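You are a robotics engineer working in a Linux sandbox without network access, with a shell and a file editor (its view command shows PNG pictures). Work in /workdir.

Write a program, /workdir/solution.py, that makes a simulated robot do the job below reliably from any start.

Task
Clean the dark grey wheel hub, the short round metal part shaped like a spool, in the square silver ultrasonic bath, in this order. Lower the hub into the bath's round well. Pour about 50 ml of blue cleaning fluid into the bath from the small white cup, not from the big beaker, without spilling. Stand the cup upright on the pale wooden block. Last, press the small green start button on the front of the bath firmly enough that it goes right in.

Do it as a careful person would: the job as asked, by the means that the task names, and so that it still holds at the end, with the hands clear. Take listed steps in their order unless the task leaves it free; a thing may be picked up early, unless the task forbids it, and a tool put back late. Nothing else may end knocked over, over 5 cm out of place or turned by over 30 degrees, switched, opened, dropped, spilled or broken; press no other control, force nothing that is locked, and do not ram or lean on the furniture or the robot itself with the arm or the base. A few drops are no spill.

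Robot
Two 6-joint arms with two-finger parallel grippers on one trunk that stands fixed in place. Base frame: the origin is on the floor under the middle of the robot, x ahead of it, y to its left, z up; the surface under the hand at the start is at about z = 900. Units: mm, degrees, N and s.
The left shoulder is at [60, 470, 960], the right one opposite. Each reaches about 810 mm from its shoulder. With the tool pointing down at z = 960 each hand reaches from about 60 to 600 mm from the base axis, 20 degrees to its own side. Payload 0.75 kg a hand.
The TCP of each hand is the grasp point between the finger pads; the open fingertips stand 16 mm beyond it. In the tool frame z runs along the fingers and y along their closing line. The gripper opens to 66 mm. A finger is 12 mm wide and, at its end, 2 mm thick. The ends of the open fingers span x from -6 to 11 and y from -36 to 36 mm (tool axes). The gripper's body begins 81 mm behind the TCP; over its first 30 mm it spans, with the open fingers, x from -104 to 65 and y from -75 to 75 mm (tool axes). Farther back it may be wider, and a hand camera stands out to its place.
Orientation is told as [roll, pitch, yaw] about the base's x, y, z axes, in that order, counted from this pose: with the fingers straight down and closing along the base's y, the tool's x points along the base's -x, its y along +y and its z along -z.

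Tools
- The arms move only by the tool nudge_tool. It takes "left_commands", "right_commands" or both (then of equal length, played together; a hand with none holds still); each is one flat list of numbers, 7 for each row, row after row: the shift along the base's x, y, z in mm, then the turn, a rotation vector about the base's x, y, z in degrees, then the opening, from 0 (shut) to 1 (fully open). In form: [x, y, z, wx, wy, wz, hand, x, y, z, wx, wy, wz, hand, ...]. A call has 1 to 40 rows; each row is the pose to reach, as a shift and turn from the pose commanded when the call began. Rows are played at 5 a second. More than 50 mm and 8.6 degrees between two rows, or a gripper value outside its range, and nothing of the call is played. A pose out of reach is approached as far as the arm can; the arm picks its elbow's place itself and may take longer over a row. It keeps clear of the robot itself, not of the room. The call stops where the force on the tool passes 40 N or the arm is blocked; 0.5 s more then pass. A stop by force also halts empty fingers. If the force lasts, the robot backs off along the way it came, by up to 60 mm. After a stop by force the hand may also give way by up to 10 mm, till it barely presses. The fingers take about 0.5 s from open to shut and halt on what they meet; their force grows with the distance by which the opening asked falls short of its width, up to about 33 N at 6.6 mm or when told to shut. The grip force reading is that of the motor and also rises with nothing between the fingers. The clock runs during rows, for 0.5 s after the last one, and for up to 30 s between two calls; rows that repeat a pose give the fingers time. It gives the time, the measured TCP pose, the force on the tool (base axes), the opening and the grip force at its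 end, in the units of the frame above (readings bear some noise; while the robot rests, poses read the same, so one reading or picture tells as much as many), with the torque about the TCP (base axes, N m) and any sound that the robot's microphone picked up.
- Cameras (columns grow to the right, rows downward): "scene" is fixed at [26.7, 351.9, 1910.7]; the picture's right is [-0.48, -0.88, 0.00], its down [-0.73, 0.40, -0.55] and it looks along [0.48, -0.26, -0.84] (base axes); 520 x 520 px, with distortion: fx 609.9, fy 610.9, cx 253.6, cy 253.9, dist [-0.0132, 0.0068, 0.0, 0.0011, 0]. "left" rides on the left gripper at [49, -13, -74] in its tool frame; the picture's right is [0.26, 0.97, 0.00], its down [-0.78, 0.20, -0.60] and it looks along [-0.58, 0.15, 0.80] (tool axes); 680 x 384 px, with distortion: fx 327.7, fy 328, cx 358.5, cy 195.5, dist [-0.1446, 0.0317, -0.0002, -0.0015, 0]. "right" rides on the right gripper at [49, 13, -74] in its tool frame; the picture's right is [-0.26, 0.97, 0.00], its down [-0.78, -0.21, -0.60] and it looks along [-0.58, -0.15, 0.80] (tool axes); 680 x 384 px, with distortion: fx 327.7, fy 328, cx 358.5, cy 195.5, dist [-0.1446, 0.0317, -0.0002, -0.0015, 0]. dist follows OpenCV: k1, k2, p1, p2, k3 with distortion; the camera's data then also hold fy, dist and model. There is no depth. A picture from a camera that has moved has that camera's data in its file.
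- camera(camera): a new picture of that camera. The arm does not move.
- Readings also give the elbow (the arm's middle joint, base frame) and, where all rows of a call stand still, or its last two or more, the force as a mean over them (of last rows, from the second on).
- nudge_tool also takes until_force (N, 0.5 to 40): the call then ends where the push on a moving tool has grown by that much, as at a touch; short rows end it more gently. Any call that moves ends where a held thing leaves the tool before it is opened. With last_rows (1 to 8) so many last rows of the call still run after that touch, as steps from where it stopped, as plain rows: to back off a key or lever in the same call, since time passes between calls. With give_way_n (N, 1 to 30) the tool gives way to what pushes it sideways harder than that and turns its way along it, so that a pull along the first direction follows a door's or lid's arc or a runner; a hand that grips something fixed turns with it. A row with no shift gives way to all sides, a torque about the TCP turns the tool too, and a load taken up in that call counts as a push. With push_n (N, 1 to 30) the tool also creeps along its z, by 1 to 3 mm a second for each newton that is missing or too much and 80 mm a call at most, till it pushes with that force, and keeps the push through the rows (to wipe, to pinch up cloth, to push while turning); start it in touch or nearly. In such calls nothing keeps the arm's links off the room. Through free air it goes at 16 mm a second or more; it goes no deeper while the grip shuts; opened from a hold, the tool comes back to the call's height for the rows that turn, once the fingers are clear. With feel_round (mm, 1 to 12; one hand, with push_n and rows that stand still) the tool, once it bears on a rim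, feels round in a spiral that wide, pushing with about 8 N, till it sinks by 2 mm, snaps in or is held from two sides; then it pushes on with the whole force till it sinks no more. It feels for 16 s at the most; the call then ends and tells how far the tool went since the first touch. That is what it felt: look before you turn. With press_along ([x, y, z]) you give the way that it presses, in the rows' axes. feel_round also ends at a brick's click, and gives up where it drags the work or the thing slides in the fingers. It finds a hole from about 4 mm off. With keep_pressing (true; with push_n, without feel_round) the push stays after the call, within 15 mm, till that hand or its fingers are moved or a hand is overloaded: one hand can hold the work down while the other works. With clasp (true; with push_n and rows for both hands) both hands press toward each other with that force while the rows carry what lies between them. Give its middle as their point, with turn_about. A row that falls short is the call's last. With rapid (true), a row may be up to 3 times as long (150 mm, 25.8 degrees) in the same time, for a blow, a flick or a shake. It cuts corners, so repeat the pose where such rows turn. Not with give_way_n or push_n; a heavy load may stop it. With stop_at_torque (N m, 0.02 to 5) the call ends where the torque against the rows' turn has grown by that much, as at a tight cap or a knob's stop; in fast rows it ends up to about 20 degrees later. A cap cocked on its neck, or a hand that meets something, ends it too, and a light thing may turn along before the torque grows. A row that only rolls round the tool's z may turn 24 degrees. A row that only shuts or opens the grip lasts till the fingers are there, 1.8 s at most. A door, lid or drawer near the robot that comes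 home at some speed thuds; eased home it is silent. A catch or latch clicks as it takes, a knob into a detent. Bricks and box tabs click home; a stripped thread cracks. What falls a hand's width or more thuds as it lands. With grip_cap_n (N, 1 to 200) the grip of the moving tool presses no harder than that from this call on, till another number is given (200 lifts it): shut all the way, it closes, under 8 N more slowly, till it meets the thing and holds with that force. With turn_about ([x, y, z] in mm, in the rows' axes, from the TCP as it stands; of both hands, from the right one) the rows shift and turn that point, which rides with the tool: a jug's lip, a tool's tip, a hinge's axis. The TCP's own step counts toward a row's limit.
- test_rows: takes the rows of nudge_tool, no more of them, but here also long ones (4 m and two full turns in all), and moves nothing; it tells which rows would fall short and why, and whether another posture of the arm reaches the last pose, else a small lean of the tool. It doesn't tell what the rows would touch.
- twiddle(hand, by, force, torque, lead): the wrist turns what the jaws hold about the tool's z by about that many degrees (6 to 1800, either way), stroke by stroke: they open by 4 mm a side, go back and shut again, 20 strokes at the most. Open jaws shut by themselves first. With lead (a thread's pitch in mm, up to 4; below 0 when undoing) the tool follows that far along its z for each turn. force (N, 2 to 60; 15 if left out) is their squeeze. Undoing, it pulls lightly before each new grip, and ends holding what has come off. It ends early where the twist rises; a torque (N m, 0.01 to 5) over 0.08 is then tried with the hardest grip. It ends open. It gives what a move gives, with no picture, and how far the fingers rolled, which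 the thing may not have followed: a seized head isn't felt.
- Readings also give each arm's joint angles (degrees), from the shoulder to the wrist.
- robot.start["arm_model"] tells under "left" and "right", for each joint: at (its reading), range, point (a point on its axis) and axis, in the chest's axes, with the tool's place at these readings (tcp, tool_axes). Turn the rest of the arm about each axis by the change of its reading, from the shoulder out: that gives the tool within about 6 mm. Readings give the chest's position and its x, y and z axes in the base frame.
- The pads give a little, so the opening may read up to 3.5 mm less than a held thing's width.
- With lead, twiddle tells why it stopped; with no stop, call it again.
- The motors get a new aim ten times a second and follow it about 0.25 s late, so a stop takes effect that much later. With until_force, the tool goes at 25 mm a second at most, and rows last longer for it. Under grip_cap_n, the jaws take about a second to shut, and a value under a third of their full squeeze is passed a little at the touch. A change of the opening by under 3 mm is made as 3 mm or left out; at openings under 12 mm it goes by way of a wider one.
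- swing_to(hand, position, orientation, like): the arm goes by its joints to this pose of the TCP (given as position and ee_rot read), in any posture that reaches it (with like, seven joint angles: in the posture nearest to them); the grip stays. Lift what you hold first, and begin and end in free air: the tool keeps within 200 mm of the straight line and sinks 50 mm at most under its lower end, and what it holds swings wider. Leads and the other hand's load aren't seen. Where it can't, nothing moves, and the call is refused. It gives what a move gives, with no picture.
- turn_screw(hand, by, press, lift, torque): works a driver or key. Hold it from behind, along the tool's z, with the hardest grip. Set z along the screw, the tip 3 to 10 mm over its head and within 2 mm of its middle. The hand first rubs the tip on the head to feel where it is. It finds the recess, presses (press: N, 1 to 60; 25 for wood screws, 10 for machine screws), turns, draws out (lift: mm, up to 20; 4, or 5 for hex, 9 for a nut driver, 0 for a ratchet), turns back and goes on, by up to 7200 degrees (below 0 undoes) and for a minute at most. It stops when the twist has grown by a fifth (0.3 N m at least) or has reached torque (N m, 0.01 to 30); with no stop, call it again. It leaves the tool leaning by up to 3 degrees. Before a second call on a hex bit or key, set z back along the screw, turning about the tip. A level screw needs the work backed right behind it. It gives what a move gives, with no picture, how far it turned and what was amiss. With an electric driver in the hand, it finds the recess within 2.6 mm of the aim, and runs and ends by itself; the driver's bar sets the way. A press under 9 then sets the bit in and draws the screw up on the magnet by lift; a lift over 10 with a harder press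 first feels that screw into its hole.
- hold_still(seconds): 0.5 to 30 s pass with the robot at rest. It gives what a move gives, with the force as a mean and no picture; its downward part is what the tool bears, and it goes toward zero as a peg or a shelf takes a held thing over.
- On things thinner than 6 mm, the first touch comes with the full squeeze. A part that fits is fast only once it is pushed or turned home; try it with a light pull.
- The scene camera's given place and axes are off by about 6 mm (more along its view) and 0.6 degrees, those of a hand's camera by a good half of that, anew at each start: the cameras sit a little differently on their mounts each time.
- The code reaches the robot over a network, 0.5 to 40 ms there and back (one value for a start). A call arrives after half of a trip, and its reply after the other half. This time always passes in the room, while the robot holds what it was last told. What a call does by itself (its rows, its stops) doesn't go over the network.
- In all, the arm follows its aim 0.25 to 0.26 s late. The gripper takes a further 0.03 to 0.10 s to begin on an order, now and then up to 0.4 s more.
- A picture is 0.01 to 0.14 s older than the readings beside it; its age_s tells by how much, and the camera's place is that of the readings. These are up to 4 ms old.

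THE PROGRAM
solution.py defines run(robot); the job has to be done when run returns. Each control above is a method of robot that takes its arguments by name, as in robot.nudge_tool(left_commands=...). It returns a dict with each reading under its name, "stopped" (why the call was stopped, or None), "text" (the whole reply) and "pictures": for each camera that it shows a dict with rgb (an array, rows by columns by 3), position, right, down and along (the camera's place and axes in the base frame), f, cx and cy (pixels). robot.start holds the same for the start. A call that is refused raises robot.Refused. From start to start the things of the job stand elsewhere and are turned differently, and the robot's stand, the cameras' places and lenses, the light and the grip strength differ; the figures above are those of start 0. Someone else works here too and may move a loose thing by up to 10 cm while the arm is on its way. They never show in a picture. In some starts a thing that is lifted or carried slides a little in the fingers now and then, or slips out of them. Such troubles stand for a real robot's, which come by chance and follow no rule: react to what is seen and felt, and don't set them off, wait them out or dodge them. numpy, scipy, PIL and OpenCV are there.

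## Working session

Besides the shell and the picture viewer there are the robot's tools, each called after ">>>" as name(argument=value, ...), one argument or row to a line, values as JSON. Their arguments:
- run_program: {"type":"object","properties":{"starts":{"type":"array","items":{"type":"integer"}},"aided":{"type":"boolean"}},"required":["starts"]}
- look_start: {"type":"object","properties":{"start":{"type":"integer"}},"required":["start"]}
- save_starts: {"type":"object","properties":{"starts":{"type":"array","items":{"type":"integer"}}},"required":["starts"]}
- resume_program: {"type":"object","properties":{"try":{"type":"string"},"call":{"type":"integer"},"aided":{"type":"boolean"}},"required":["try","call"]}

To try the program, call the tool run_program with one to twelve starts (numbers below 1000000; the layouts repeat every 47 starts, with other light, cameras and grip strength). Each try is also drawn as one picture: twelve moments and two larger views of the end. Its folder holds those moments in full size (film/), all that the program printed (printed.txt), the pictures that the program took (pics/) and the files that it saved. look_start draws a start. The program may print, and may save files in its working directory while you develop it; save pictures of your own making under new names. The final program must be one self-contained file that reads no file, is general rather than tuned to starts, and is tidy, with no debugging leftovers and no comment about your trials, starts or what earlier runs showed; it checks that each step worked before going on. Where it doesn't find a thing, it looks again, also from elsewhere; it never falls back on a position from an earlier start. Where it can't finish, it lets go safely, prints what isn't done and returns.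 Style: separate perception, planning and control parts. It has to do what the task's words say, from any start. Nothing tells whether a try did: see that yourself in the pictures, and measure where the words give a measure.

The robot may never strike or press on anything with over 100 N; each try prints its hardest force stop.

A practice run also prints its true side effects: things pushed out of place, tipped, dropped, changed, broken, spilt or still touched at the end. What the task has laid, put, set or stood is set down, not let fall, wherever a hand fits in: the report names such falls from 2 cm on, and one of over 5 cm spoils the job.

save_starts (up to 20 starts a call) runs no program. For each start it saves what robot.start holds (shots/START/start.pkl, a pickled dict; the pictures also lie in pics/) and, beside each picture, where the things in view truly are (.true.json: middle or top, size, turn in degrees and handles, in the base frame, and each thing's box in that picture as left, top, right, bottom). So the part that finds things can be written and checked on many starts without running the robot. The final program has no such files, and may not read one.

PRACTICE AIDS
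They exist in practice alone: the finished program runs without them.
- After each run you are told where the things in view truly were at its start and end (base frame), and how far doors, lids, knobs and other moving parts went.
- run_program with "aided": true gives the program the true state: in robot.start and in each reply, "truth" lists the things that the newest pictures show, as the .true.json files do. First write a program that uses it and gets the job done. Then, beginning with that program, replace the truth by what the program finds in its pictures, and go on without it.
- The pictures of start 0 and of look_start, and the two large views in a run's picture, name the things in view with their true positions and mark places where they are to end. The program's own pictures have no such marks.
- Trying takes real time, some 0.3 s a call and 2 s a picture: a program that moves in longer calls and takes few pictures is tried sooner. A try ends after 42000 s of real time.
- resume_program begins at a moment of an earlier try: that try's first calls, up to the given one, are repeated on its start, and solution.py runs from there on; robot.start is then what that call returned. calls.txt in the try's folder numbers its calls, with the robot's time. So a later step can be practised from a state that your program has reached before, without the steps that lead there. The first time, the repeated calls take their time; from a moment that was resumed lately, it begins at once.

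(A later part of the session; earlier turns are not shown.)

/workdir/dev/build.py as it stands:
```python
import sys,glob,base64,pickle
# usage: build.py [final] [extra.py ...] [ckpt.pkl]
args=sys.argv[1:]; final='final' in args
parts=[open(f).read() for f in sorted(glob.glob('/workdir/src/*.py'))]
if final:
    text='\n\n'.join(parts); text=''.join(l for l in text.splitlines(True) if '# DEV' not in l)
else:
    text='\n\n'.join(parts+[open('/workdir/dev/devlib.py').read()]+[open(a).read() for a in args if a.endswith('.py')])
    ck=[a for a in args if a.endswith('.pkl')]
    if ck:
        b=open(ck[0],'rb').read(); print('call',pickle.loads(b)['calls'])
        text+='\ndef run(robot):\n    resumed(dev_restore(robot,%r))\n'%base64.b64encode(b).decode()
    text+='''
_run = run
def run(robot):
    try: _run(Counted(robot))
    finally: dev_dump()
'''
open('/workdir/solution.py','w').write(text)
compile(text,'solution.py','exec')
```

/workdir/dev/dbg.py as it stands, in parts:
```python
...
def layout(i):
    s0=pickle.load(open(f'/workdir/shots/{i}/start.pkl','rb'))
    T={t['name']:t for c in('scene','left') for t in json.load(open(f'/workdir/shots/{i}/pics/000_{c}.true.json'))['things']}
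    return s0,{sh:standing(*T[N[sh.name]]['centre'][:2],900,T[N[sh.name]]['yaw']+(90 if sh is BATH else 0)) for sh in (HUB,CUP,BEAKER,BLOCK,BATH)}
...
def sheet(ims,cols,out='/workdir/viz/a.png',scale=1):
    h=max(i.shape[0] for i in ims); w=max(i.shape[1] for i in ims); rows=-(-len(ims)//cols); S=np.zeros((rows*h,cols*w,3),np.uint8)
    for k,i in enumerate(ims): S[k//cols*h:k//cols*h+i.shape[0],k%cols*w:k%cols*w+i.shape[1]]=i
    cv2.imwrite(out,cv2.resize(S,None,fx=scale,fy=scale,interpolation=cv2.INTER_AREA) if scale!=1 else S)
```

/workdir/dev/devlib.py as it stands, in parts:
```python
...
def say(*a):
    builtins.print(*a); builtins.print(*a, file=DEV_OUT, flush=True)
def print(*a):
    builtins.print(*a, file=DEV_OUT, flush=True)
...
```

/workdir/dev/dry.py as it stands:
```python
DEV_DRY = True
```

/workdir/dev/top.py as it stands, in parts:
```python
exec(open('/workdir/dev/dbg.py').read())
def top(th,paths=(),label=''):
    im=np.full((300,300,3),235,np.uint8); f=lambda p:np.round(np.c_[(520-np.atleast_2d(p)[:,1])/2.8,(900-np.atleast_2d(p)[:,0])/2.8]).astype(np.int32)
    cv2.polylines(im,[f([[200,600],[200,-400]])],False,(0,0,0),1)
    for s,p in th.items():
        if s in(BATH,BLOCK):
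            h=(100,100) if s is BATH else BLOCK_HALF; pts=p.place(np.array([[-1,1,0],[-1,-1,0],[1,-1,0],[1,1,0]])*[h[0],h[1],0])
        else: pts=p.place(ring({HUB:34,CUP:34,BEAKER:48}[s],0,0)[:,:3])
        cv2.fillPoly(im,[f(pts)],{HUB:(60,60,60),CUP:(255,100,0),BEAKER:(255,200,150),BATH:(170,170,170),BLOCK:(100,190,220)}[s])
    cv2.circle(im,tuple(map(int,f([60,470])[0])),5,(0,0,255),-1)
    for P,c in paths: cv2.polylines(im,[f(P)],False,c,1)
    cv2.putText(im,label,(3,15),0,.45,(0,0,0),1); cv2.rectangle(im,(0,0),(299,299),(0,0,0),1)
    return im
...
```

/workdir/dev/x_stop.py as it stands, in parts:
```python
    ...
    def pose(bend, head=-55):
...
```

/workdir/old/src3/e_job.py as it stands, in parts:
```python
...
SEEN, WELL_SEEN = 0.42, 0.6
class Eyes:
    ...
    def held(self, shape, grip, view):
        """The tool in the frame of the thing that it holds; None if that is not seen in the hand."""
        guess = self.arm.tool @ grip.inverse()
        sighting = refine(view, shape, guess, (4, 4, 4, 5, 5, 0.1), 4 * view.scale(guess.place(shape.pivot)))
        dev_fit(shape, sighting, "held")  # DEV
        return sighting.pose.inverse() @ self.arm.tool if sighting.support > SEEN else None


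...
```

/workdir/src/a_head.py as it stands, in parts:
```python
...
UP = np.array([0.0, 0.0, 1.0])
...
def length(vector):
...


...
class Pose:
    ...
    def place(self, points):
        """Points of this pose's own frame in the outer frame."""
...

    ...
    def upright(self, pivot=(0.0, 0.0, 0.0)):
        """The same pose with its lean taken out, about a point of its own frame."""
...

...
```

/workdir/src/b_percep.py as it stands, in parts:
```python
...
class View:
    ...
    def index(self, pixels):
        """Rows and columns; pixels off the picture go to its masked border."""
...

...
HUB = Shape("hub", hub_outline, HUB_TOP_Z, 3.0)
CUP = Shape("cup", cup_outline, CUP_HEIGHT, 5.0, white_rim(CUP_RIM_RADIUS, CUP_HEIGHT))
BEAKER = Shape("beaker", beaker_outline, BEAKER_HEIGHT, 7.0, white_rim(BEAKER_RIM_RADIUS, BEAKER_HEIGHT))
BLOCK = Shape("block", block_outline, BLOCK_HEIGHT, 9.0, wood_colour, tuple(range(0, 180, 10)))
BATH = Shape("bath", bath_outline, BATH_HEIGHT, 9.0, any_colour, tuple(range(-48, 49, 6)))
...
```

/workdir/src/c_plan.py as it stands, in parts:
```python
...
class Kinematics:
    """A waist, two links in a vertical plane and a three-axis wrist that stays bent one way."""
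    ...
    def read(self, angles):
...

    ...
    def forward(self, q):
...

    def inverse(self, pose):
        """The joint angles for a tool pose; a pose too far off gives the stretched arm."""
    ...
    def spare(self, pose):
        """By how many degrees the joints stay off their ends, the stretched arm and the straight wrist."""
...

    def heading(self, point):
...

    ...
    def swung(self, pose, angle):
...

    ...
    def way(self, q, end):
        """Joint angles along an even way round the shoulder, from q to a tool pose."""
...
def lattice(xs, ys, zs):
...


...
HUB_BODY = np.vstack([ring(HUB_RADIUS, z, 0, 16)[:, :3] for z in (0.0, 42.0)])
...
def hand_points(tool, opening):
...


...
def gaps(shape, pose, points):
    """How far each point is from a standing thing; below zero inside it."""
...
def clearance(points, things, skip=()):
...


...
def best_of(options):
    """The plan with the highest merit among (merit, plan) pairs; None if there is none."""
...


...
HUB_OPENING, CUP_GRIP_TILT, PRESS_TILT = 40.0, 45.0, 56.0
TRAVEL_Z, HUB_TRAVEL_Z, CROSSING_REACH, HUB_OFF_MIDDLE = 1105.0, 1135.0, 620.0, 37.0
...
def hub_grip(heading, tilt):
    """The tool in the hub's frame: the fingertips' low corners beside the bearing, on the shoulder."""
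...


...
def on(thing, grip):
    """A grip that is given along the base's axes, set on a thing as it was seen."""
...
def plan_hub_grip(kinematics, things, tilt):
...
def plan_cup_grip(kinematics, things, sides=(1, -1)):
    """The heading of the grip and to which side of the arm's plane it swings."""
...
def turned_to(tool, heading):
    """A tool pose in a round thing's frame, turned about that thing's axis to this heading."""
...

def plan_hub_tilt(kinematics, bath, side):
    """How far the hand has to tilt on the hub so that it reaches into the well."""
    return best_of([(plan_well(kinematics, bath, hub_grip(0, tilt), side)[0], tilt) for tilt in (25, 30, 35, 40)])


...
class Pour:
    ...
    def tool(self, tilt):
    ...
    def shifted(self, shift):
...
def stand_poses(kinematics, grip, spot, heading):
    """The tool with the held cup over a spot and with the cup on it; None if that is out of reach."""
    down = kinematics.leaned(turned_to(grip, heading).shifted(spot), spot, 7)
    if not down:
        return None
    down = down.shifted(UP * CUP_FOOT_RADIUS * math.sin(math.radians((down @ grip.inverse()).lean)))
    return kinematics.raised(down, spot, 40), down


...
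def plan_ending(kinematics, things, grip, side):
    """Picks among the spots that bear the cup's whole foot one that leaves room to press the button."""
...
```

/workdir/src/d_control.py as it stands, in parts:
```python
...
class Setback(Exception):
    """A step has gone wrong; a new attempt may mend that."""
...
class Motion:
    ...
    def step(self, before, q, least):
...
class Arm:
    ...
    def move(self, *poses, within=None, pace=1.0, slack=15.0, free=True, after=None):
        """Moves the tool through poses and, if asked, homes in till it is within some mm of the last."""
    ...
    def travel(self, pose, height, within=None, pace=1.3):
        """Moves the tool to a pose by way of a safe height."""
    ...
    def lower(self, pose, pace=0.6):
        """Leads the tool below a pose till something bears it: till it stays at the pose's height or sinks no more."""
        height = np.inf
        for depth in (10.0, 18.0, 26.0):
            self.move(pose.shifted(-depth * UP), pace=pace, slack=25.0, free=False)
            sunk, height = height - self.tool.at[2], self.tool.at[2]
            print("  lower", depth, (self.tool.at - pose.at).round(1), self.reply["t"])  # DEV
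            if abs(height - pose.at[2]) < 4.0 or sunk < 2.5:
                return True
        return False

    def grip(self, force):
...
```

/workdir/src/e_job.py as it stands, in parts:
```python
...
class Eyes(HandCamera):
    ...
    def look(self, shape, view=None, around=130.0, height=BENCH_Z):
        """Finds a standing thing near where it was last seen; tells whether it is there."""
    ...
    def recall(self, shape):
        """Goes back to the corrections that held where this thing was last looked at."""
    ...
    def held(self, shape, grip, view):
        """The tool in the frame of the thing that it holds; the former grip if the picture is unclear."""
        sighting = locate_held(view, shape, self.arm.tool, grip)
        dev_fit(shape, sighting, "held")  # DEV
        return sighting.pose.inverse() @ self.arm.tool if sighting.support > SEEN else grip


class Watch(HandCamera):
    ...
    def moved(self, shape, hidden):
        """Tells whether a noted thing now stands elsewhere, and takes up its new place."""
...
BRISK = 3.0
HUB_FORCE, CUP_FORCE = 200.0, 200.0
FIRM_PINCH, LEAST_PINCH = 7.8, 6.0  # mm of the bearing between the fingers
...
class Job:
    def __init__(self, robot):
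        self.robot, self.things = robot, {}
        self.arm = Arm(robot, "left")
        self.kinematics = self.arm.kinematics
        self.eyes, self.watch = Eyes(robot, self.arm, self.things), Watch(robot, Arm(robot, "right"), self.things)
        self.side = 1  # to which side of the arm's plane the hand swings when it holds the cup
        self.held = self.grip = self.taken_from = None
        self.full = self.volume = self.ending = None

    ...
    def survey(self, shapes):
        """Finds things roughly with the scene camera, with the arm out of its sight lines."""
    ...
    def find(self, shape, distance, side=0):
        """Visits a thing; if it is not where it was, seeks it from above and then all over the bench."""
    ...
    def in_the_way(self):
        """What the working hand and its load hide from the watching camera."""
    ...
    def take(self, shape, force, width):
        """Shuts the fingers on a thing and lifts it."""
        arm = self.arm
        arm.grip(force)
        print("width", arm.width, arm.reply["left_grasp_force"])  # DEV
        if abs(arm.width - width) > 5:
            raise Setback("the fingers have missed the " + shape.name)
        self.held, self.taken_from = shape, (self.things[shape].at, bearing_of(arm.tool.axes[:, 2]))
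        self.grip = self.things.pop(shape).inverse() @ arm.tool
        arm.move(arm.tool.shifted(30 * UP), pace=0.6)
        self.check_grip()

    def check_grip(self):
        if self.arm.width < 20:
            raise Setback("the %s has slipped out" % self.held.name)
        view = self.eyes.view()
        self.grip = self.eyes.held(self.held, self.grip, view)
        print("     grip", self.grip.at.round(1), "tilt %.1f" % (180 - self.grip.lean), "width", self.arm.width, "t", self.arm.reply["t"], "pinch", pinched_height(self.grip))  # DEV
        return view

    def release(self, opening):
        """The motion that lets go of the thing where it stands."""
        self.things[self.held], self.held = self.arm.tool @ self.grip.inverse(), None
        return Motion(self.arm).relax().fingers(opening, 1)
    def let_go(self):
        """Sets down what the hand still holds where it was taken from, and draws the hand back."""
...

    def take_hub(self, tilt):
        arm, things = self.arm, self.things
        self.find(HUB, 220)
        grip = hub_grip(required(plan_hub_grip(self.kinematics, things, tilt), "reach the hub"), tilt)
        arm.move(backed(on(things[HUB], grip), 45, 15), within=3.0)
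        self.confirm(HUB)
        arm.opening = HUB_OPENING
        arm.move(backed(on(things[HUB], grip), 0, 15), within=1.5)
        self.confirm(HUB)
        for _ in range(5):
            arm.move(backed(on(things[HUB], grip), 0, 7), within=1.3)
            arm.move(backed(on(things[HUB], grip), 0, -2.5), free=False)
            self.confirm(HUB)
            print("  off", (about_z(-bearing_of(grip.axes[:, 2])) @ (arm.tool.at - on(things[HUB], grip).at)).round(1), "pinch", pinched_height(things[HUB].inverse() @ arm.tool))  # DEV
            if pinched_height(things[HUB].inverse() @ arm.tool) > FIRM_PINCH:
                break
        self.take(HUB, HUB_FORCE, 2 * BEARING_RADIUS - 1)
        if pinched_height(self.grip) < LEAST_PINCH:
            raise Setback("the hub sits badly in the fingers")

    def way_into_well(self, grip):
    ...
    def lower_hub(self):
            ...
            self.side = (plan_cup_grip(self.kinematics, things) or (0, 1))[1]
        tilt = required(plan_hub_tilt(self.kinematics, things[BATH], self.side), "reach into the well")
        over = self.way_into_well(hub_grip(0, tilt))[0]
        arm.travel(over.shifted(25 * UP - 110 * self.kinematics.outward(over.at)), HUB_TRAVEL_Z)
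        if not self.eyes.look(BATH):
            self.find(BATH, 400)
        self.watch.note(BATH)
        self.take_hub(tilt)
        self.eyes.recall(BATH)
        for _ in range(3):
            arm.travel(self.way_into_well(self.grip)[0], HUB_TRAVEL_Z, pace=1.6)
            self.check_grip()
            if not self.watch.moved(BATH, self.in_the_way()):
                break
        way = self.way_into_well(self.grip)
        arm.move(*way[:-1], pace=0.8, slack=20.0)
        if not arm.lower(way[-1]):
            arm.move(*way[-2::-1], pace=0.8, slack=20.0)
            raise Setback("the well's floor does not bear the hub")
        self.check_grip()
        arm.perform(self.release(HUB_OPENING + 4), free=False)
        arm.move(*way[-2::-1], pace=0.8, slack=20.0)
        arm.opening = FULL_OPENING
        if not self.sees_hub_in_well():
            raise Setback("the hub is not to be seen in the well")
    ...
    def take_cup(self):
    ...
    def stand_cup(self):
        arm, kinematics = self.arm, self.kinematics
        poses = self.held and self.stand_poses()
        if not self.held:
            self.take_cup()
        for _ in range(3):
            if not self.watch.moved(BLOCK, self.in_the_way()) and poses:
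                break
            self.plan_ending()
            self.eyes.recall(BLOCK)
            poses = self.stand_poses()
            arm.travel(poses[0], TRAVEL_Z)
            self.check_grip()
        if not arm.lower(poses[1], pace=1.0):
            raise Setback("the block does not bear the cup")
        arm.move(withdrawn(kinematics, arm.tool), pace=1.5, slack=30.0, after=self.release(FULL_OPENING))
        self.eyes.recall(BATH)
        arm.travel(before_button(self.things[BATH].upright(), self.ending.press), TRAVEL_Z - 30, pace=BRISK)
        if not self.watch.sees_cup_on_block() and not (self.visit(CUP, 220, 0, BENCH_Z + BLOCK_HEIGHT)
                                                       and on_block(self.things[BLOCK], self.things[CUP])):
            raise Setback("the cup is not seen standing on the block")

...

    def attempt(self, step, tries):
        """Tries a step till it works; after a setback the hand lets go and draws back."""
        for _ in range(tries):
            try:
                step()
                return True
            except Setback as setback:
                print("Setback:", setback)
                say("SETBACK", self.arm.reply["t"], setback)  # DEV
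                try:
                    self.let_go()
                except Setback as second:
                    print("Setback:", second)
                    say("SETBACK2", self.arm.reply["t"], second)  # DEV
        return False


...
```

View /workdir/viz/a.png

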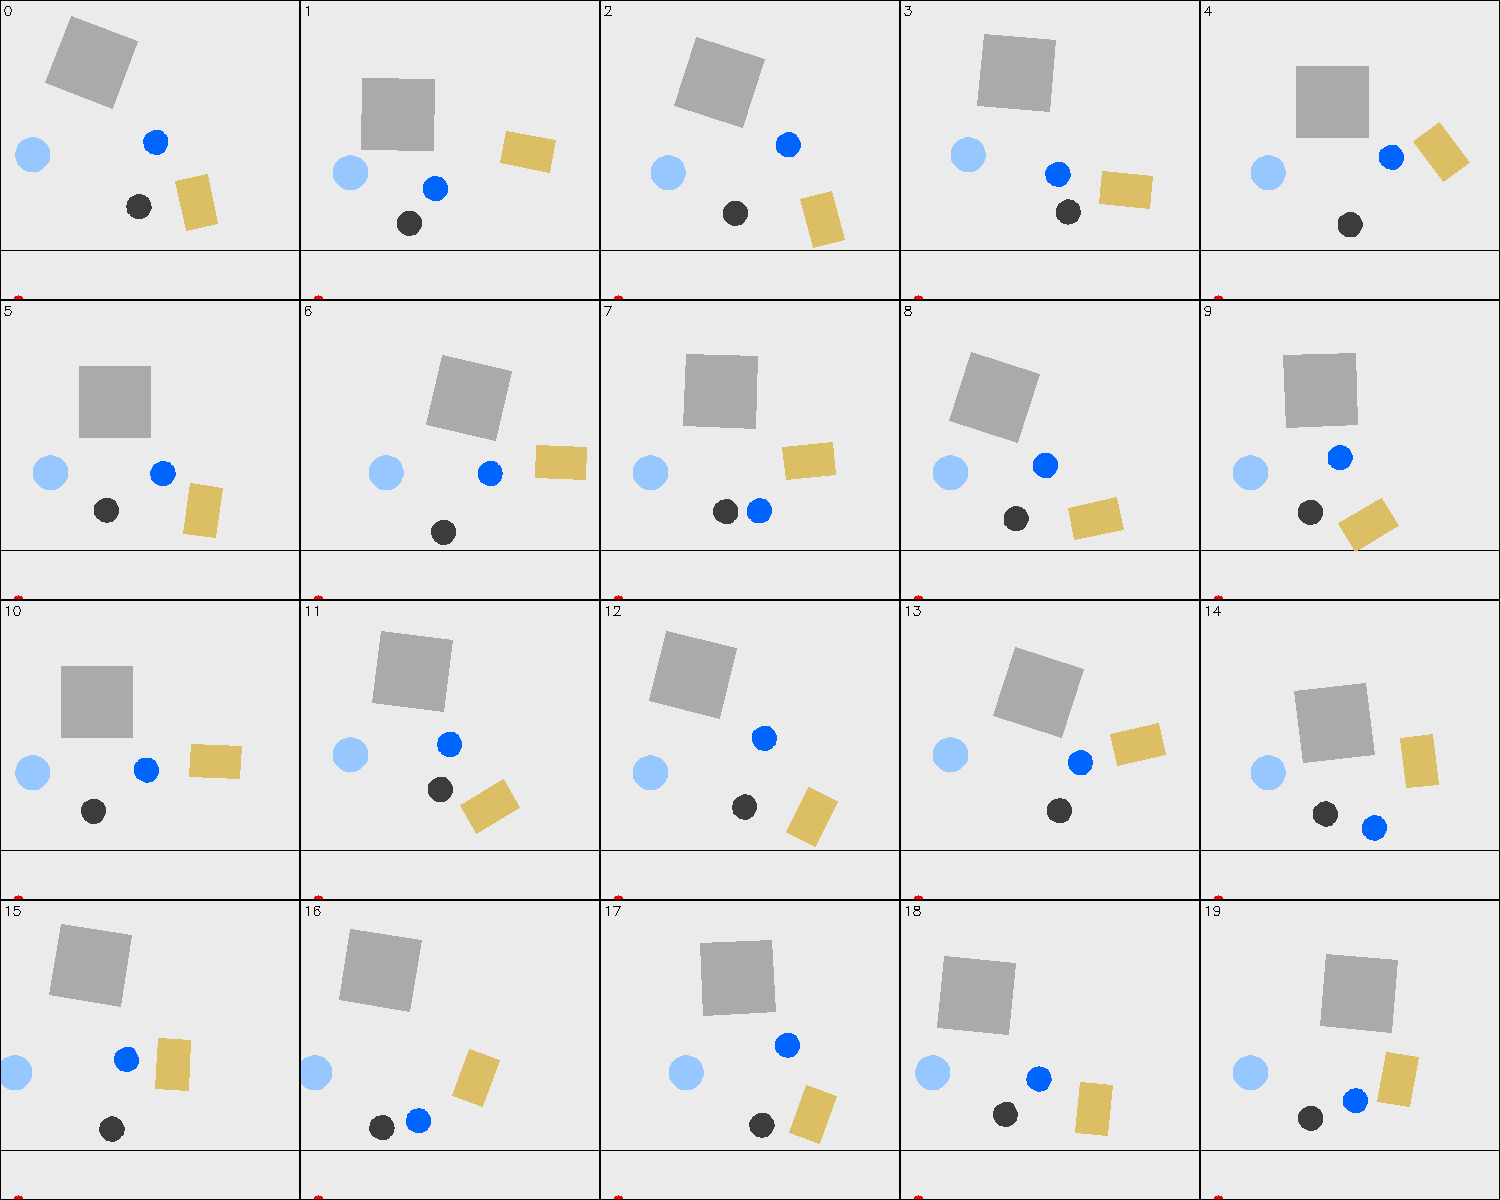

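```bash
cd /workdir && python3 - <<'E'
def sub(p,old,new):
    s=open(p).read(); assert s.count(old)==1,(p,old,s.count(old)); open(p,'w').write(s.replace(old,new))
P,C,J='src/c_plan.py','src/d_control.py','src/e_job.py'
sub(P,'''def plan_hub_tilt(''','''def plan_low_carry(kinematics, things, tool, grip):
    """Tool poses that take the lifted hub to the bath's front, low over the bench and wide of everything.

    There are none if no such way is clear.
    """
    bath, options = things[BATH].upright(), []
    for x, y in itertools.product((-185, -235), range(-80, 161, 40)):
        spot = np.r_[bath.place([x, y, 0])[:2], (tool @ grip.inverse()).at[2]]
        end = turned_to(grip, kinematics.heading(spot)).shifted(spot)
        corner = kinematics.swung(tool, 0.8 * (kinematics.heading(end.at) - kinematics.heading(tool.at)))
        for poses in ([end], [corner, end]):
            steps = [tool] + [kinematics.forward(q) for a, b in zip([tool] + poses, poses)
                              for q in kinematics.way(kinematics.inverse(a), b)[::-2]]
            rooms = np.array([clearance(np.vstack([hand_points(step, HUB_OPENING), (step @ grip.inverse()).place(HUB_BODY)]),
                                        things) for step in steps])
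            if rooms.min() > min(rooms[0] - 3, 28.0) and kinematics.spare(end) > 0:
                value = np.minimum(rooms, 80).mean() + min(rooms.min(), 45) - 0.3 * math.hypot(x, y) - 3 * len(poses)
                options.append((value, poses))
    return best_of(options) or []


def plan_hub_tilt(''')
sub(P,'''.shifted(spot), spot, 7)''','''.shifted(spot), spot, 14)''')
sub(C,'''        """Leads the tool below a pose till something bears it: till it stays at the pose's height or sinks no more."""
        height = np.inf
        for depth in (10.0, 18.0, 26.0):
            self.move(pose.shifted(-depth * UP), pace=pace, slack=25.0, free=False)
            sunk, height = height - self.tool.at[2], self.tool.at[2]
            print("  lower", depth, (self.tool.at - pose.at).round(1), self.reply["t"])  # DEV
            if abs(height - pose.at[2]) < 4.0 or sunk < 2.5:
                return True
        return False
''','''        """Leads the tool below a pose till it stays behind; tells whether it is borne at about the pose's height."""
        above = np.inf
        for depth in (10.0, 18.0, 26.0):
            self.move(pose.shifted(-depth * UP), pace=pace, slack=25.0, free=False)
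            before, above = above, self.tool.at[2] - pose.at[2]
            print("  lower", depth, (self.tool.at - pose.at).round(1), self.reply["t"])  # DEV
            if abs(above) < 4.0 or before - above < 2.5 or above + depth > 22.0:
                return above < 20.0
        return False
''')
sub(J,'''"""The tool in the frame of the thing that it holds; the former grip if the picture is unclear."""''','''"""The tool in the frame of the thing that it holds; None if the picture is unclear."""''')
sub(J,'''if sighting.support > SEEN else grip''','''if sighting.support > SEEN else None''')
sub(J,'''HUB_FORCE, CUP_FORCE = 200.0, 200.0''','''HUB_FORCE, CUP_FORCE = 200.0, 16.0''')
sub(J,'''        self.held = self.grip = self.taken_from = None
''','''        self.held = self.grip = self.grip_width = self.taken_from = None
''')
sub(J,'''        self.grip = self.things.pop(shape).inverse() @ arm.tool
''','''        self.grip, self.grip_width = self.things.pop(shape).inverse() @ arm.tool, arm.width
''')
sub(J,'''    def check_grip(self):
        if self.arm.width < 20:
            raise Setback("the %s has slipped out" % self.held.name)
        view = self.eyes.view()
        self.grip = self.eyes.held(self.held, self.grip, view)
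''','''    def check_grip(self):
        """Sees how the held thing sits now; if the picture is unclear, the fingers must not have felt it slide."""
        if self.arm.width < 20:
            raise Setback("the %s has slipped out" % self.held.name)
        view = self.eyes.view()
        grip = self.eyes.held(self.held, self.grip, view)
        if grip:
            self.grip, self.grip_width = grip, self.arm.width
        elif abs(self.arm.width - self.grip_width) > 1.0:
            raise Setback("the %s has slid in the fingers" % self.held.name)
''')
sub(J,'''                self.check_grip()
            arm.lower(turned_to''','''                self.grip = self.eyes.held(self.held, self.grip, self.eyes.view()) or self.grip
            arm.lower(turned_to''')
sub(J,'''    def take_hub(self, tilt):
        arm, things = self.arm, self.things
        self.find(HUB, 220)
''','''    def take_hub(self, tilt):
        arm, things = self.arm, self.things
        self.find(HUB, 220)
        if CUP in things and not self.eyes.look(CUP):
            self.survey([CUP, BEAKER])
            self.find(HUB, 220)
''')
sub(J,'''        self.eyes.recall(BATH)
        for _ in range(3):
            arm.travel(self.way_into_well(self.grip)[0], HUB_TRAVEL_Z, pace=1.6)
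''','''        self.eyes.recall(BATH)
        low_way = plan_low_carry(self.kinematics, things, arm.tool, self.grip) if CUP in things else []
        print("  low way", [p.at.round(0) for p in low_way])  # DEV
        if low_way:
            arm.move(*low_way)
            self.check_grip()
        for _ in range(3):
            arm.travel(self.way_into_well(self.grip)[0], HUB_TRAVEL_Z, pace=1.8)
''')
sub(J,'''        poses = self.held and self.stand_poses()
        if not self.held:
            self.take_cup()
        for _ in range(3):
            if not self.watch.moved(BLOCK, self.in_the_way()) and poses:
                break
            self.plan_ending()
            self.eyes.recall(BLOCK)
            poses = self.stand_poses()
            arm.travel(poses[0], TRAVEL_Z)
            self.check_grip()
''','''        if not self.held:
            self.take_cup()
        for _ in range(4):
            poses = not self.watch.moved(BLOCK, self.in_the_way()) and self.stand_poses()
            if poses and length((arm.tool.at - poses[0].at)[:2]) < 25:
                break
            self.plan_ending()
            self.eyes.recall(BLOCK)
            arm.travel(self.stand_poses()[0], TRAVEL_Z)
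            self.check_grip()
        else:
            raise Setback("the cup does not come over the block")
''')
sub(J,'''        """Tries a step till it works; after a setback the hand lets go and draws back."""
        for _ in range(tries):
            try:
                step()
                return True
            except Setback as setback:
                print("Setback:", setback)
                say("SETBACK", self.arm.reply["t"], setback)  # DEV
                try:
                    self.let_go()
                except Setback as second:
                    print("Setback:", second)
                    say("SETBACK2", self.arm.reply["t"], second)  # DEV
        return False
''','''        """Tries a step till it works; after a setback the hand lets go and draws back."""
        for _ in range(tries):
            if self.succeeds(step):
                return True
            if not any(self.succeeds(self.let_go) for _ in range(3)):
                break
        return False
''')
sub(J,'''    def attempt(self, step, tries):''','''    def succeeds(self, action):
        try:
            action()
        except Setback as setback:
            print("Setback:", setback)
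            say("SETBACK", self.arm.reply["t"], setback)  # DEV
            return False
        return True

    def attempt(self, step, tries):''')
E
cat > dev/t_low.py <<'E'
exec(open('/workdir/dev/top.py').read())
ims=[]
for i in map(int,sys.argv[1:]):
    s0,th=layout(i); K=Kinematics(s0,'left'); side=plan_cup_grip(K,th)[1]; tilt=plan_hub_tilt(K,th[BATH],side)
    g=hub_grip(plan_hub_grip(K,th,tilt),tilt); tool=on(th[HUB],g).shifted(27*UP); t2=dict(th); del t2[HUB]
    t0=time.time(); way=plan_low_carry(K,t2,tool,g); dt=time.time()-t0
    q=[K.inverse(tool)]
    for p in way: q+=K.way(q[-1],p)
    P=[K.forward(a) for a in q]; c=[clearance(np.vstack([hand_points(p,40),(p@g.inverse()).place(HUB_BODY)]),t2) for p in P]
    ims.append(top(th,[(np.array([p.at for p in P]),(0,0,255))],'%d c%.0f/%.0f/%.0f %.1fs'%(i,c[0],min(c),c[-1],dt)))
sheet(ims,8,scale=.7)
E
python3 dev/t_low.py $(seq 0 39)
```

```text
(no output)
```

View /workdir/viz/a.png

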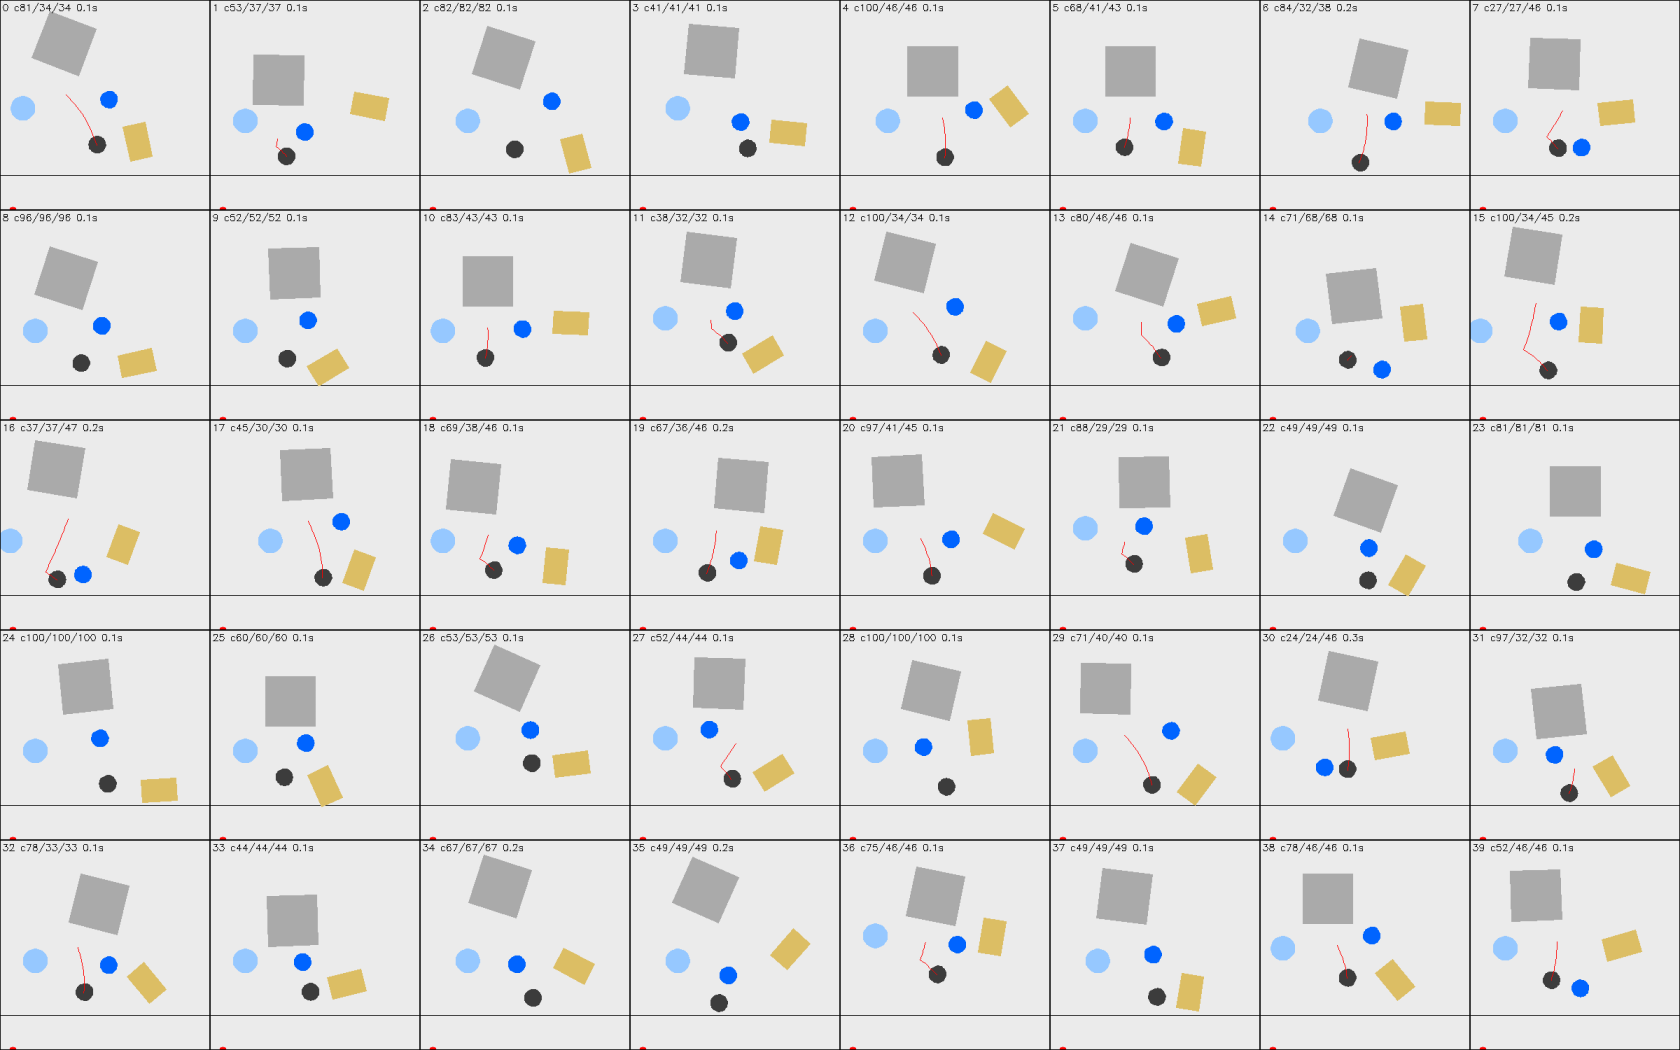

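```bash
cd /workdir && python3 - <<'E'
p='src/c_plan.py'; s=open(p).read()
old=s[s.index('def plan_low_carry'):s.index('def plan_hub_tilt(')]
new='''def plan_low_carry(kinematics, things, tool, grip):
    """Tool poses that take the lifted hub toward the bath, low over the bench and wide of everything.

    From their end the way up to the well does not pass over the cup.  There are none if no such way is clear.
    """
    def room(pose):
        return clearance(np.vstack([hand_points(pose, HUB_OPENING), (pose @ grip.inverse()).place(HUB_BODY)]), things)

    bath, least, options = things[BATH].upright(), min(room(tool) - 3, 28.0), []
    for x, y, swing in lattice((-180, -215, -250, -285), range(-150, 151, 25), (0, 20, 40)):
        spot = np.r_[bath.place([x, y, 0])[:2], (tool @ grip.inverse()).at[2]]
        end = turned_to(grip, kinematics.heading(spot) + swing).shifted(spot)
        if room(end) < 28 or kinematics.spare(end) < 0:
            continue
        off_cup = gaps(CUP, things[CUP], np.linspace(spot, bath.at + 30 * UP, 12)).min()
        value = min(off_cup, 80) - 0.4 * math.hypot(x, y) - 0.2 * swing
        corner = kinematics.swung(tool, 0.8 * (kinematics.heading(end.at) - kinematics.heading(tool.at)))
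        options += [(value + min(room(end), 45), [end]), (value + min(room(end), room(corner), 45) - 5, [corner, end])]
    for _, poses in sorted(options, key=lambda option: -option[0]):
        way = [q for a, b in zip([tool] + poses, poses) for q in kinematics.way(kinematics.inverse(a), b)]
        if all(room(kinematics.forward(q)) > least for q in way):
            return poses
    return []


'''
open(p,'w').write(s.replace(old,new))
E
python3 dev/t_low.py $(seq 0 39)
```

```text
(no output)
```

View /workdir/viz/a.png

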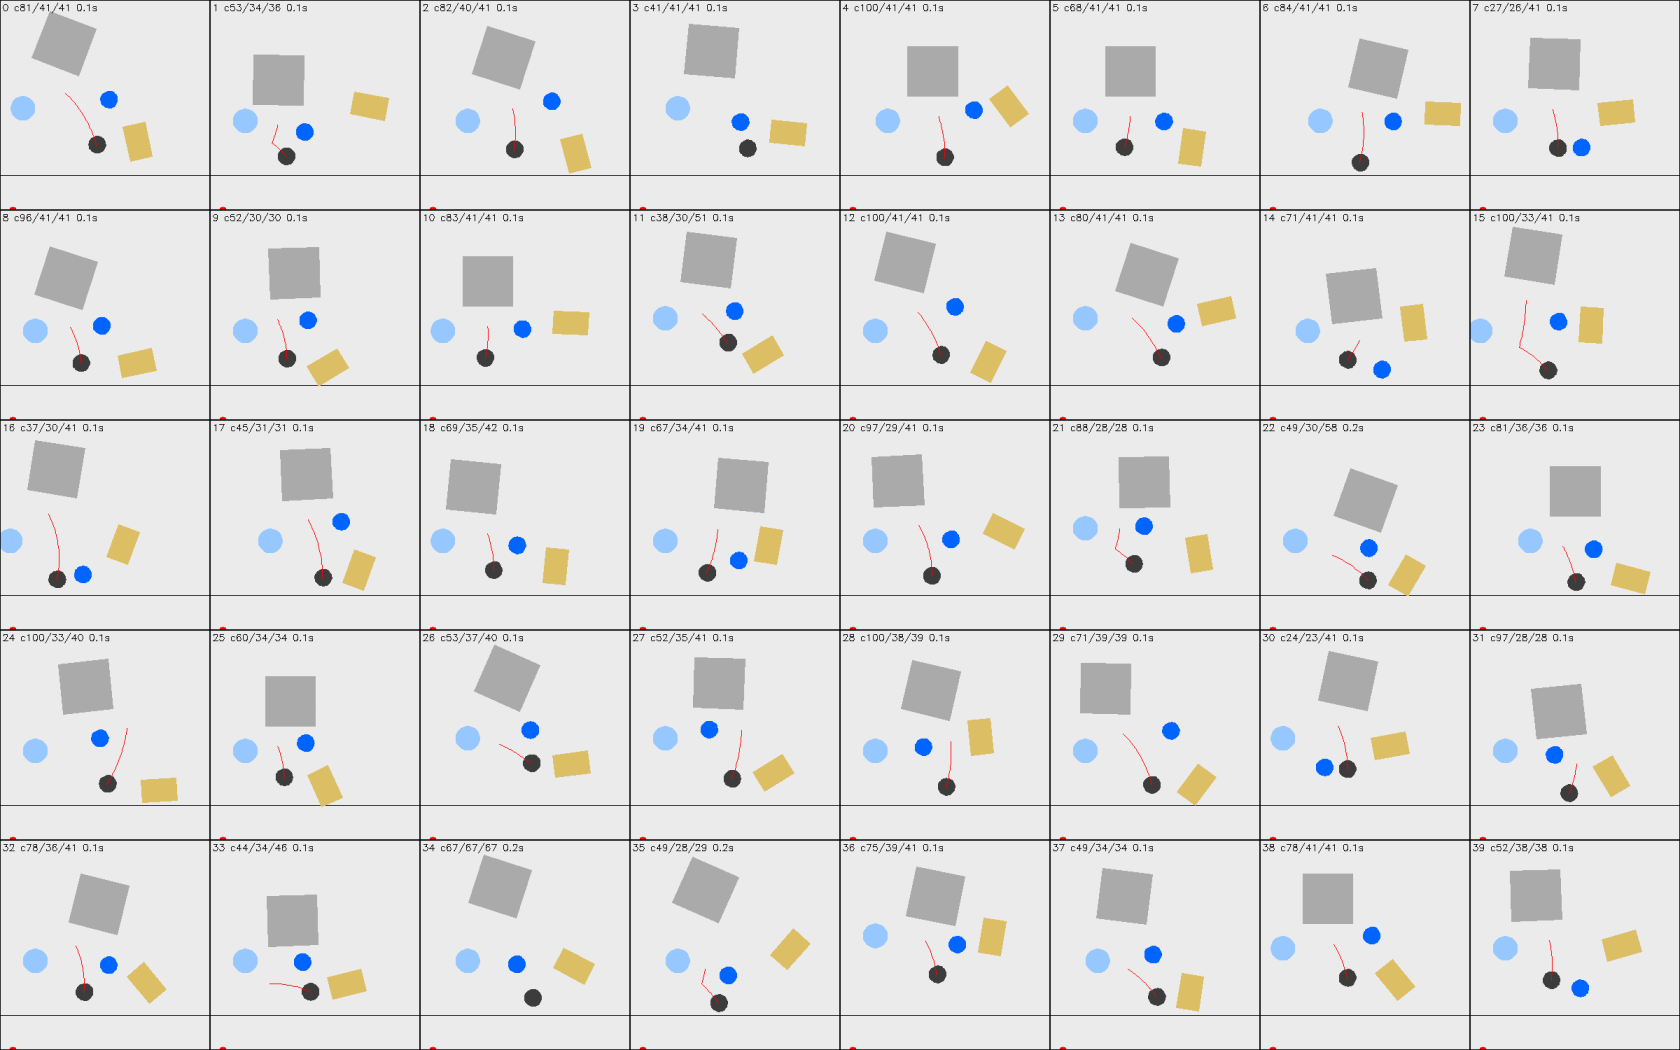

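```bash
cd /workdir && sed -i 's/lattice((-180, -215, -250, -285), range/lattice(range(-180, -360, -35), range/' src/c_plan.py && sed -i 's/self.grip) if CUP in things else \[\]/self.grip) if {CUP, BEAKER} <= set(things) else []/' src/e_job.py && python3 dev/t_plan.py 4 6 13 && python3 dev/build.py dev/dry.py
```

```text
 4 side  1 tilt 30 b22 ln0-12 room 15 10 | T45 b39 roll 12 41 c11 z1109 | [0. 8.] b14 ln4-7 3 | 10+43 c41 z1109 h0/56 | 19.4s cpu 0.2
 6 side -1 tilt 40 b15 ln0-11 room 7 10 | T60 b16 roll 11 54 c17 z1166 | [-32.  -7.] b12 ln6-9 3 | 6+36 c37 z1147 h0/56 | 19.8s cpu 0.1
13 side  1 tilt 35 b14 ln1-12 room 11 10 | T50 b30 roll 14 48 c12 z1125 | [-17.  -0.] b15 ln3-6 3 | 9+35 c39 z1159 h-0/56 | 19.0s cpu 0.2
```

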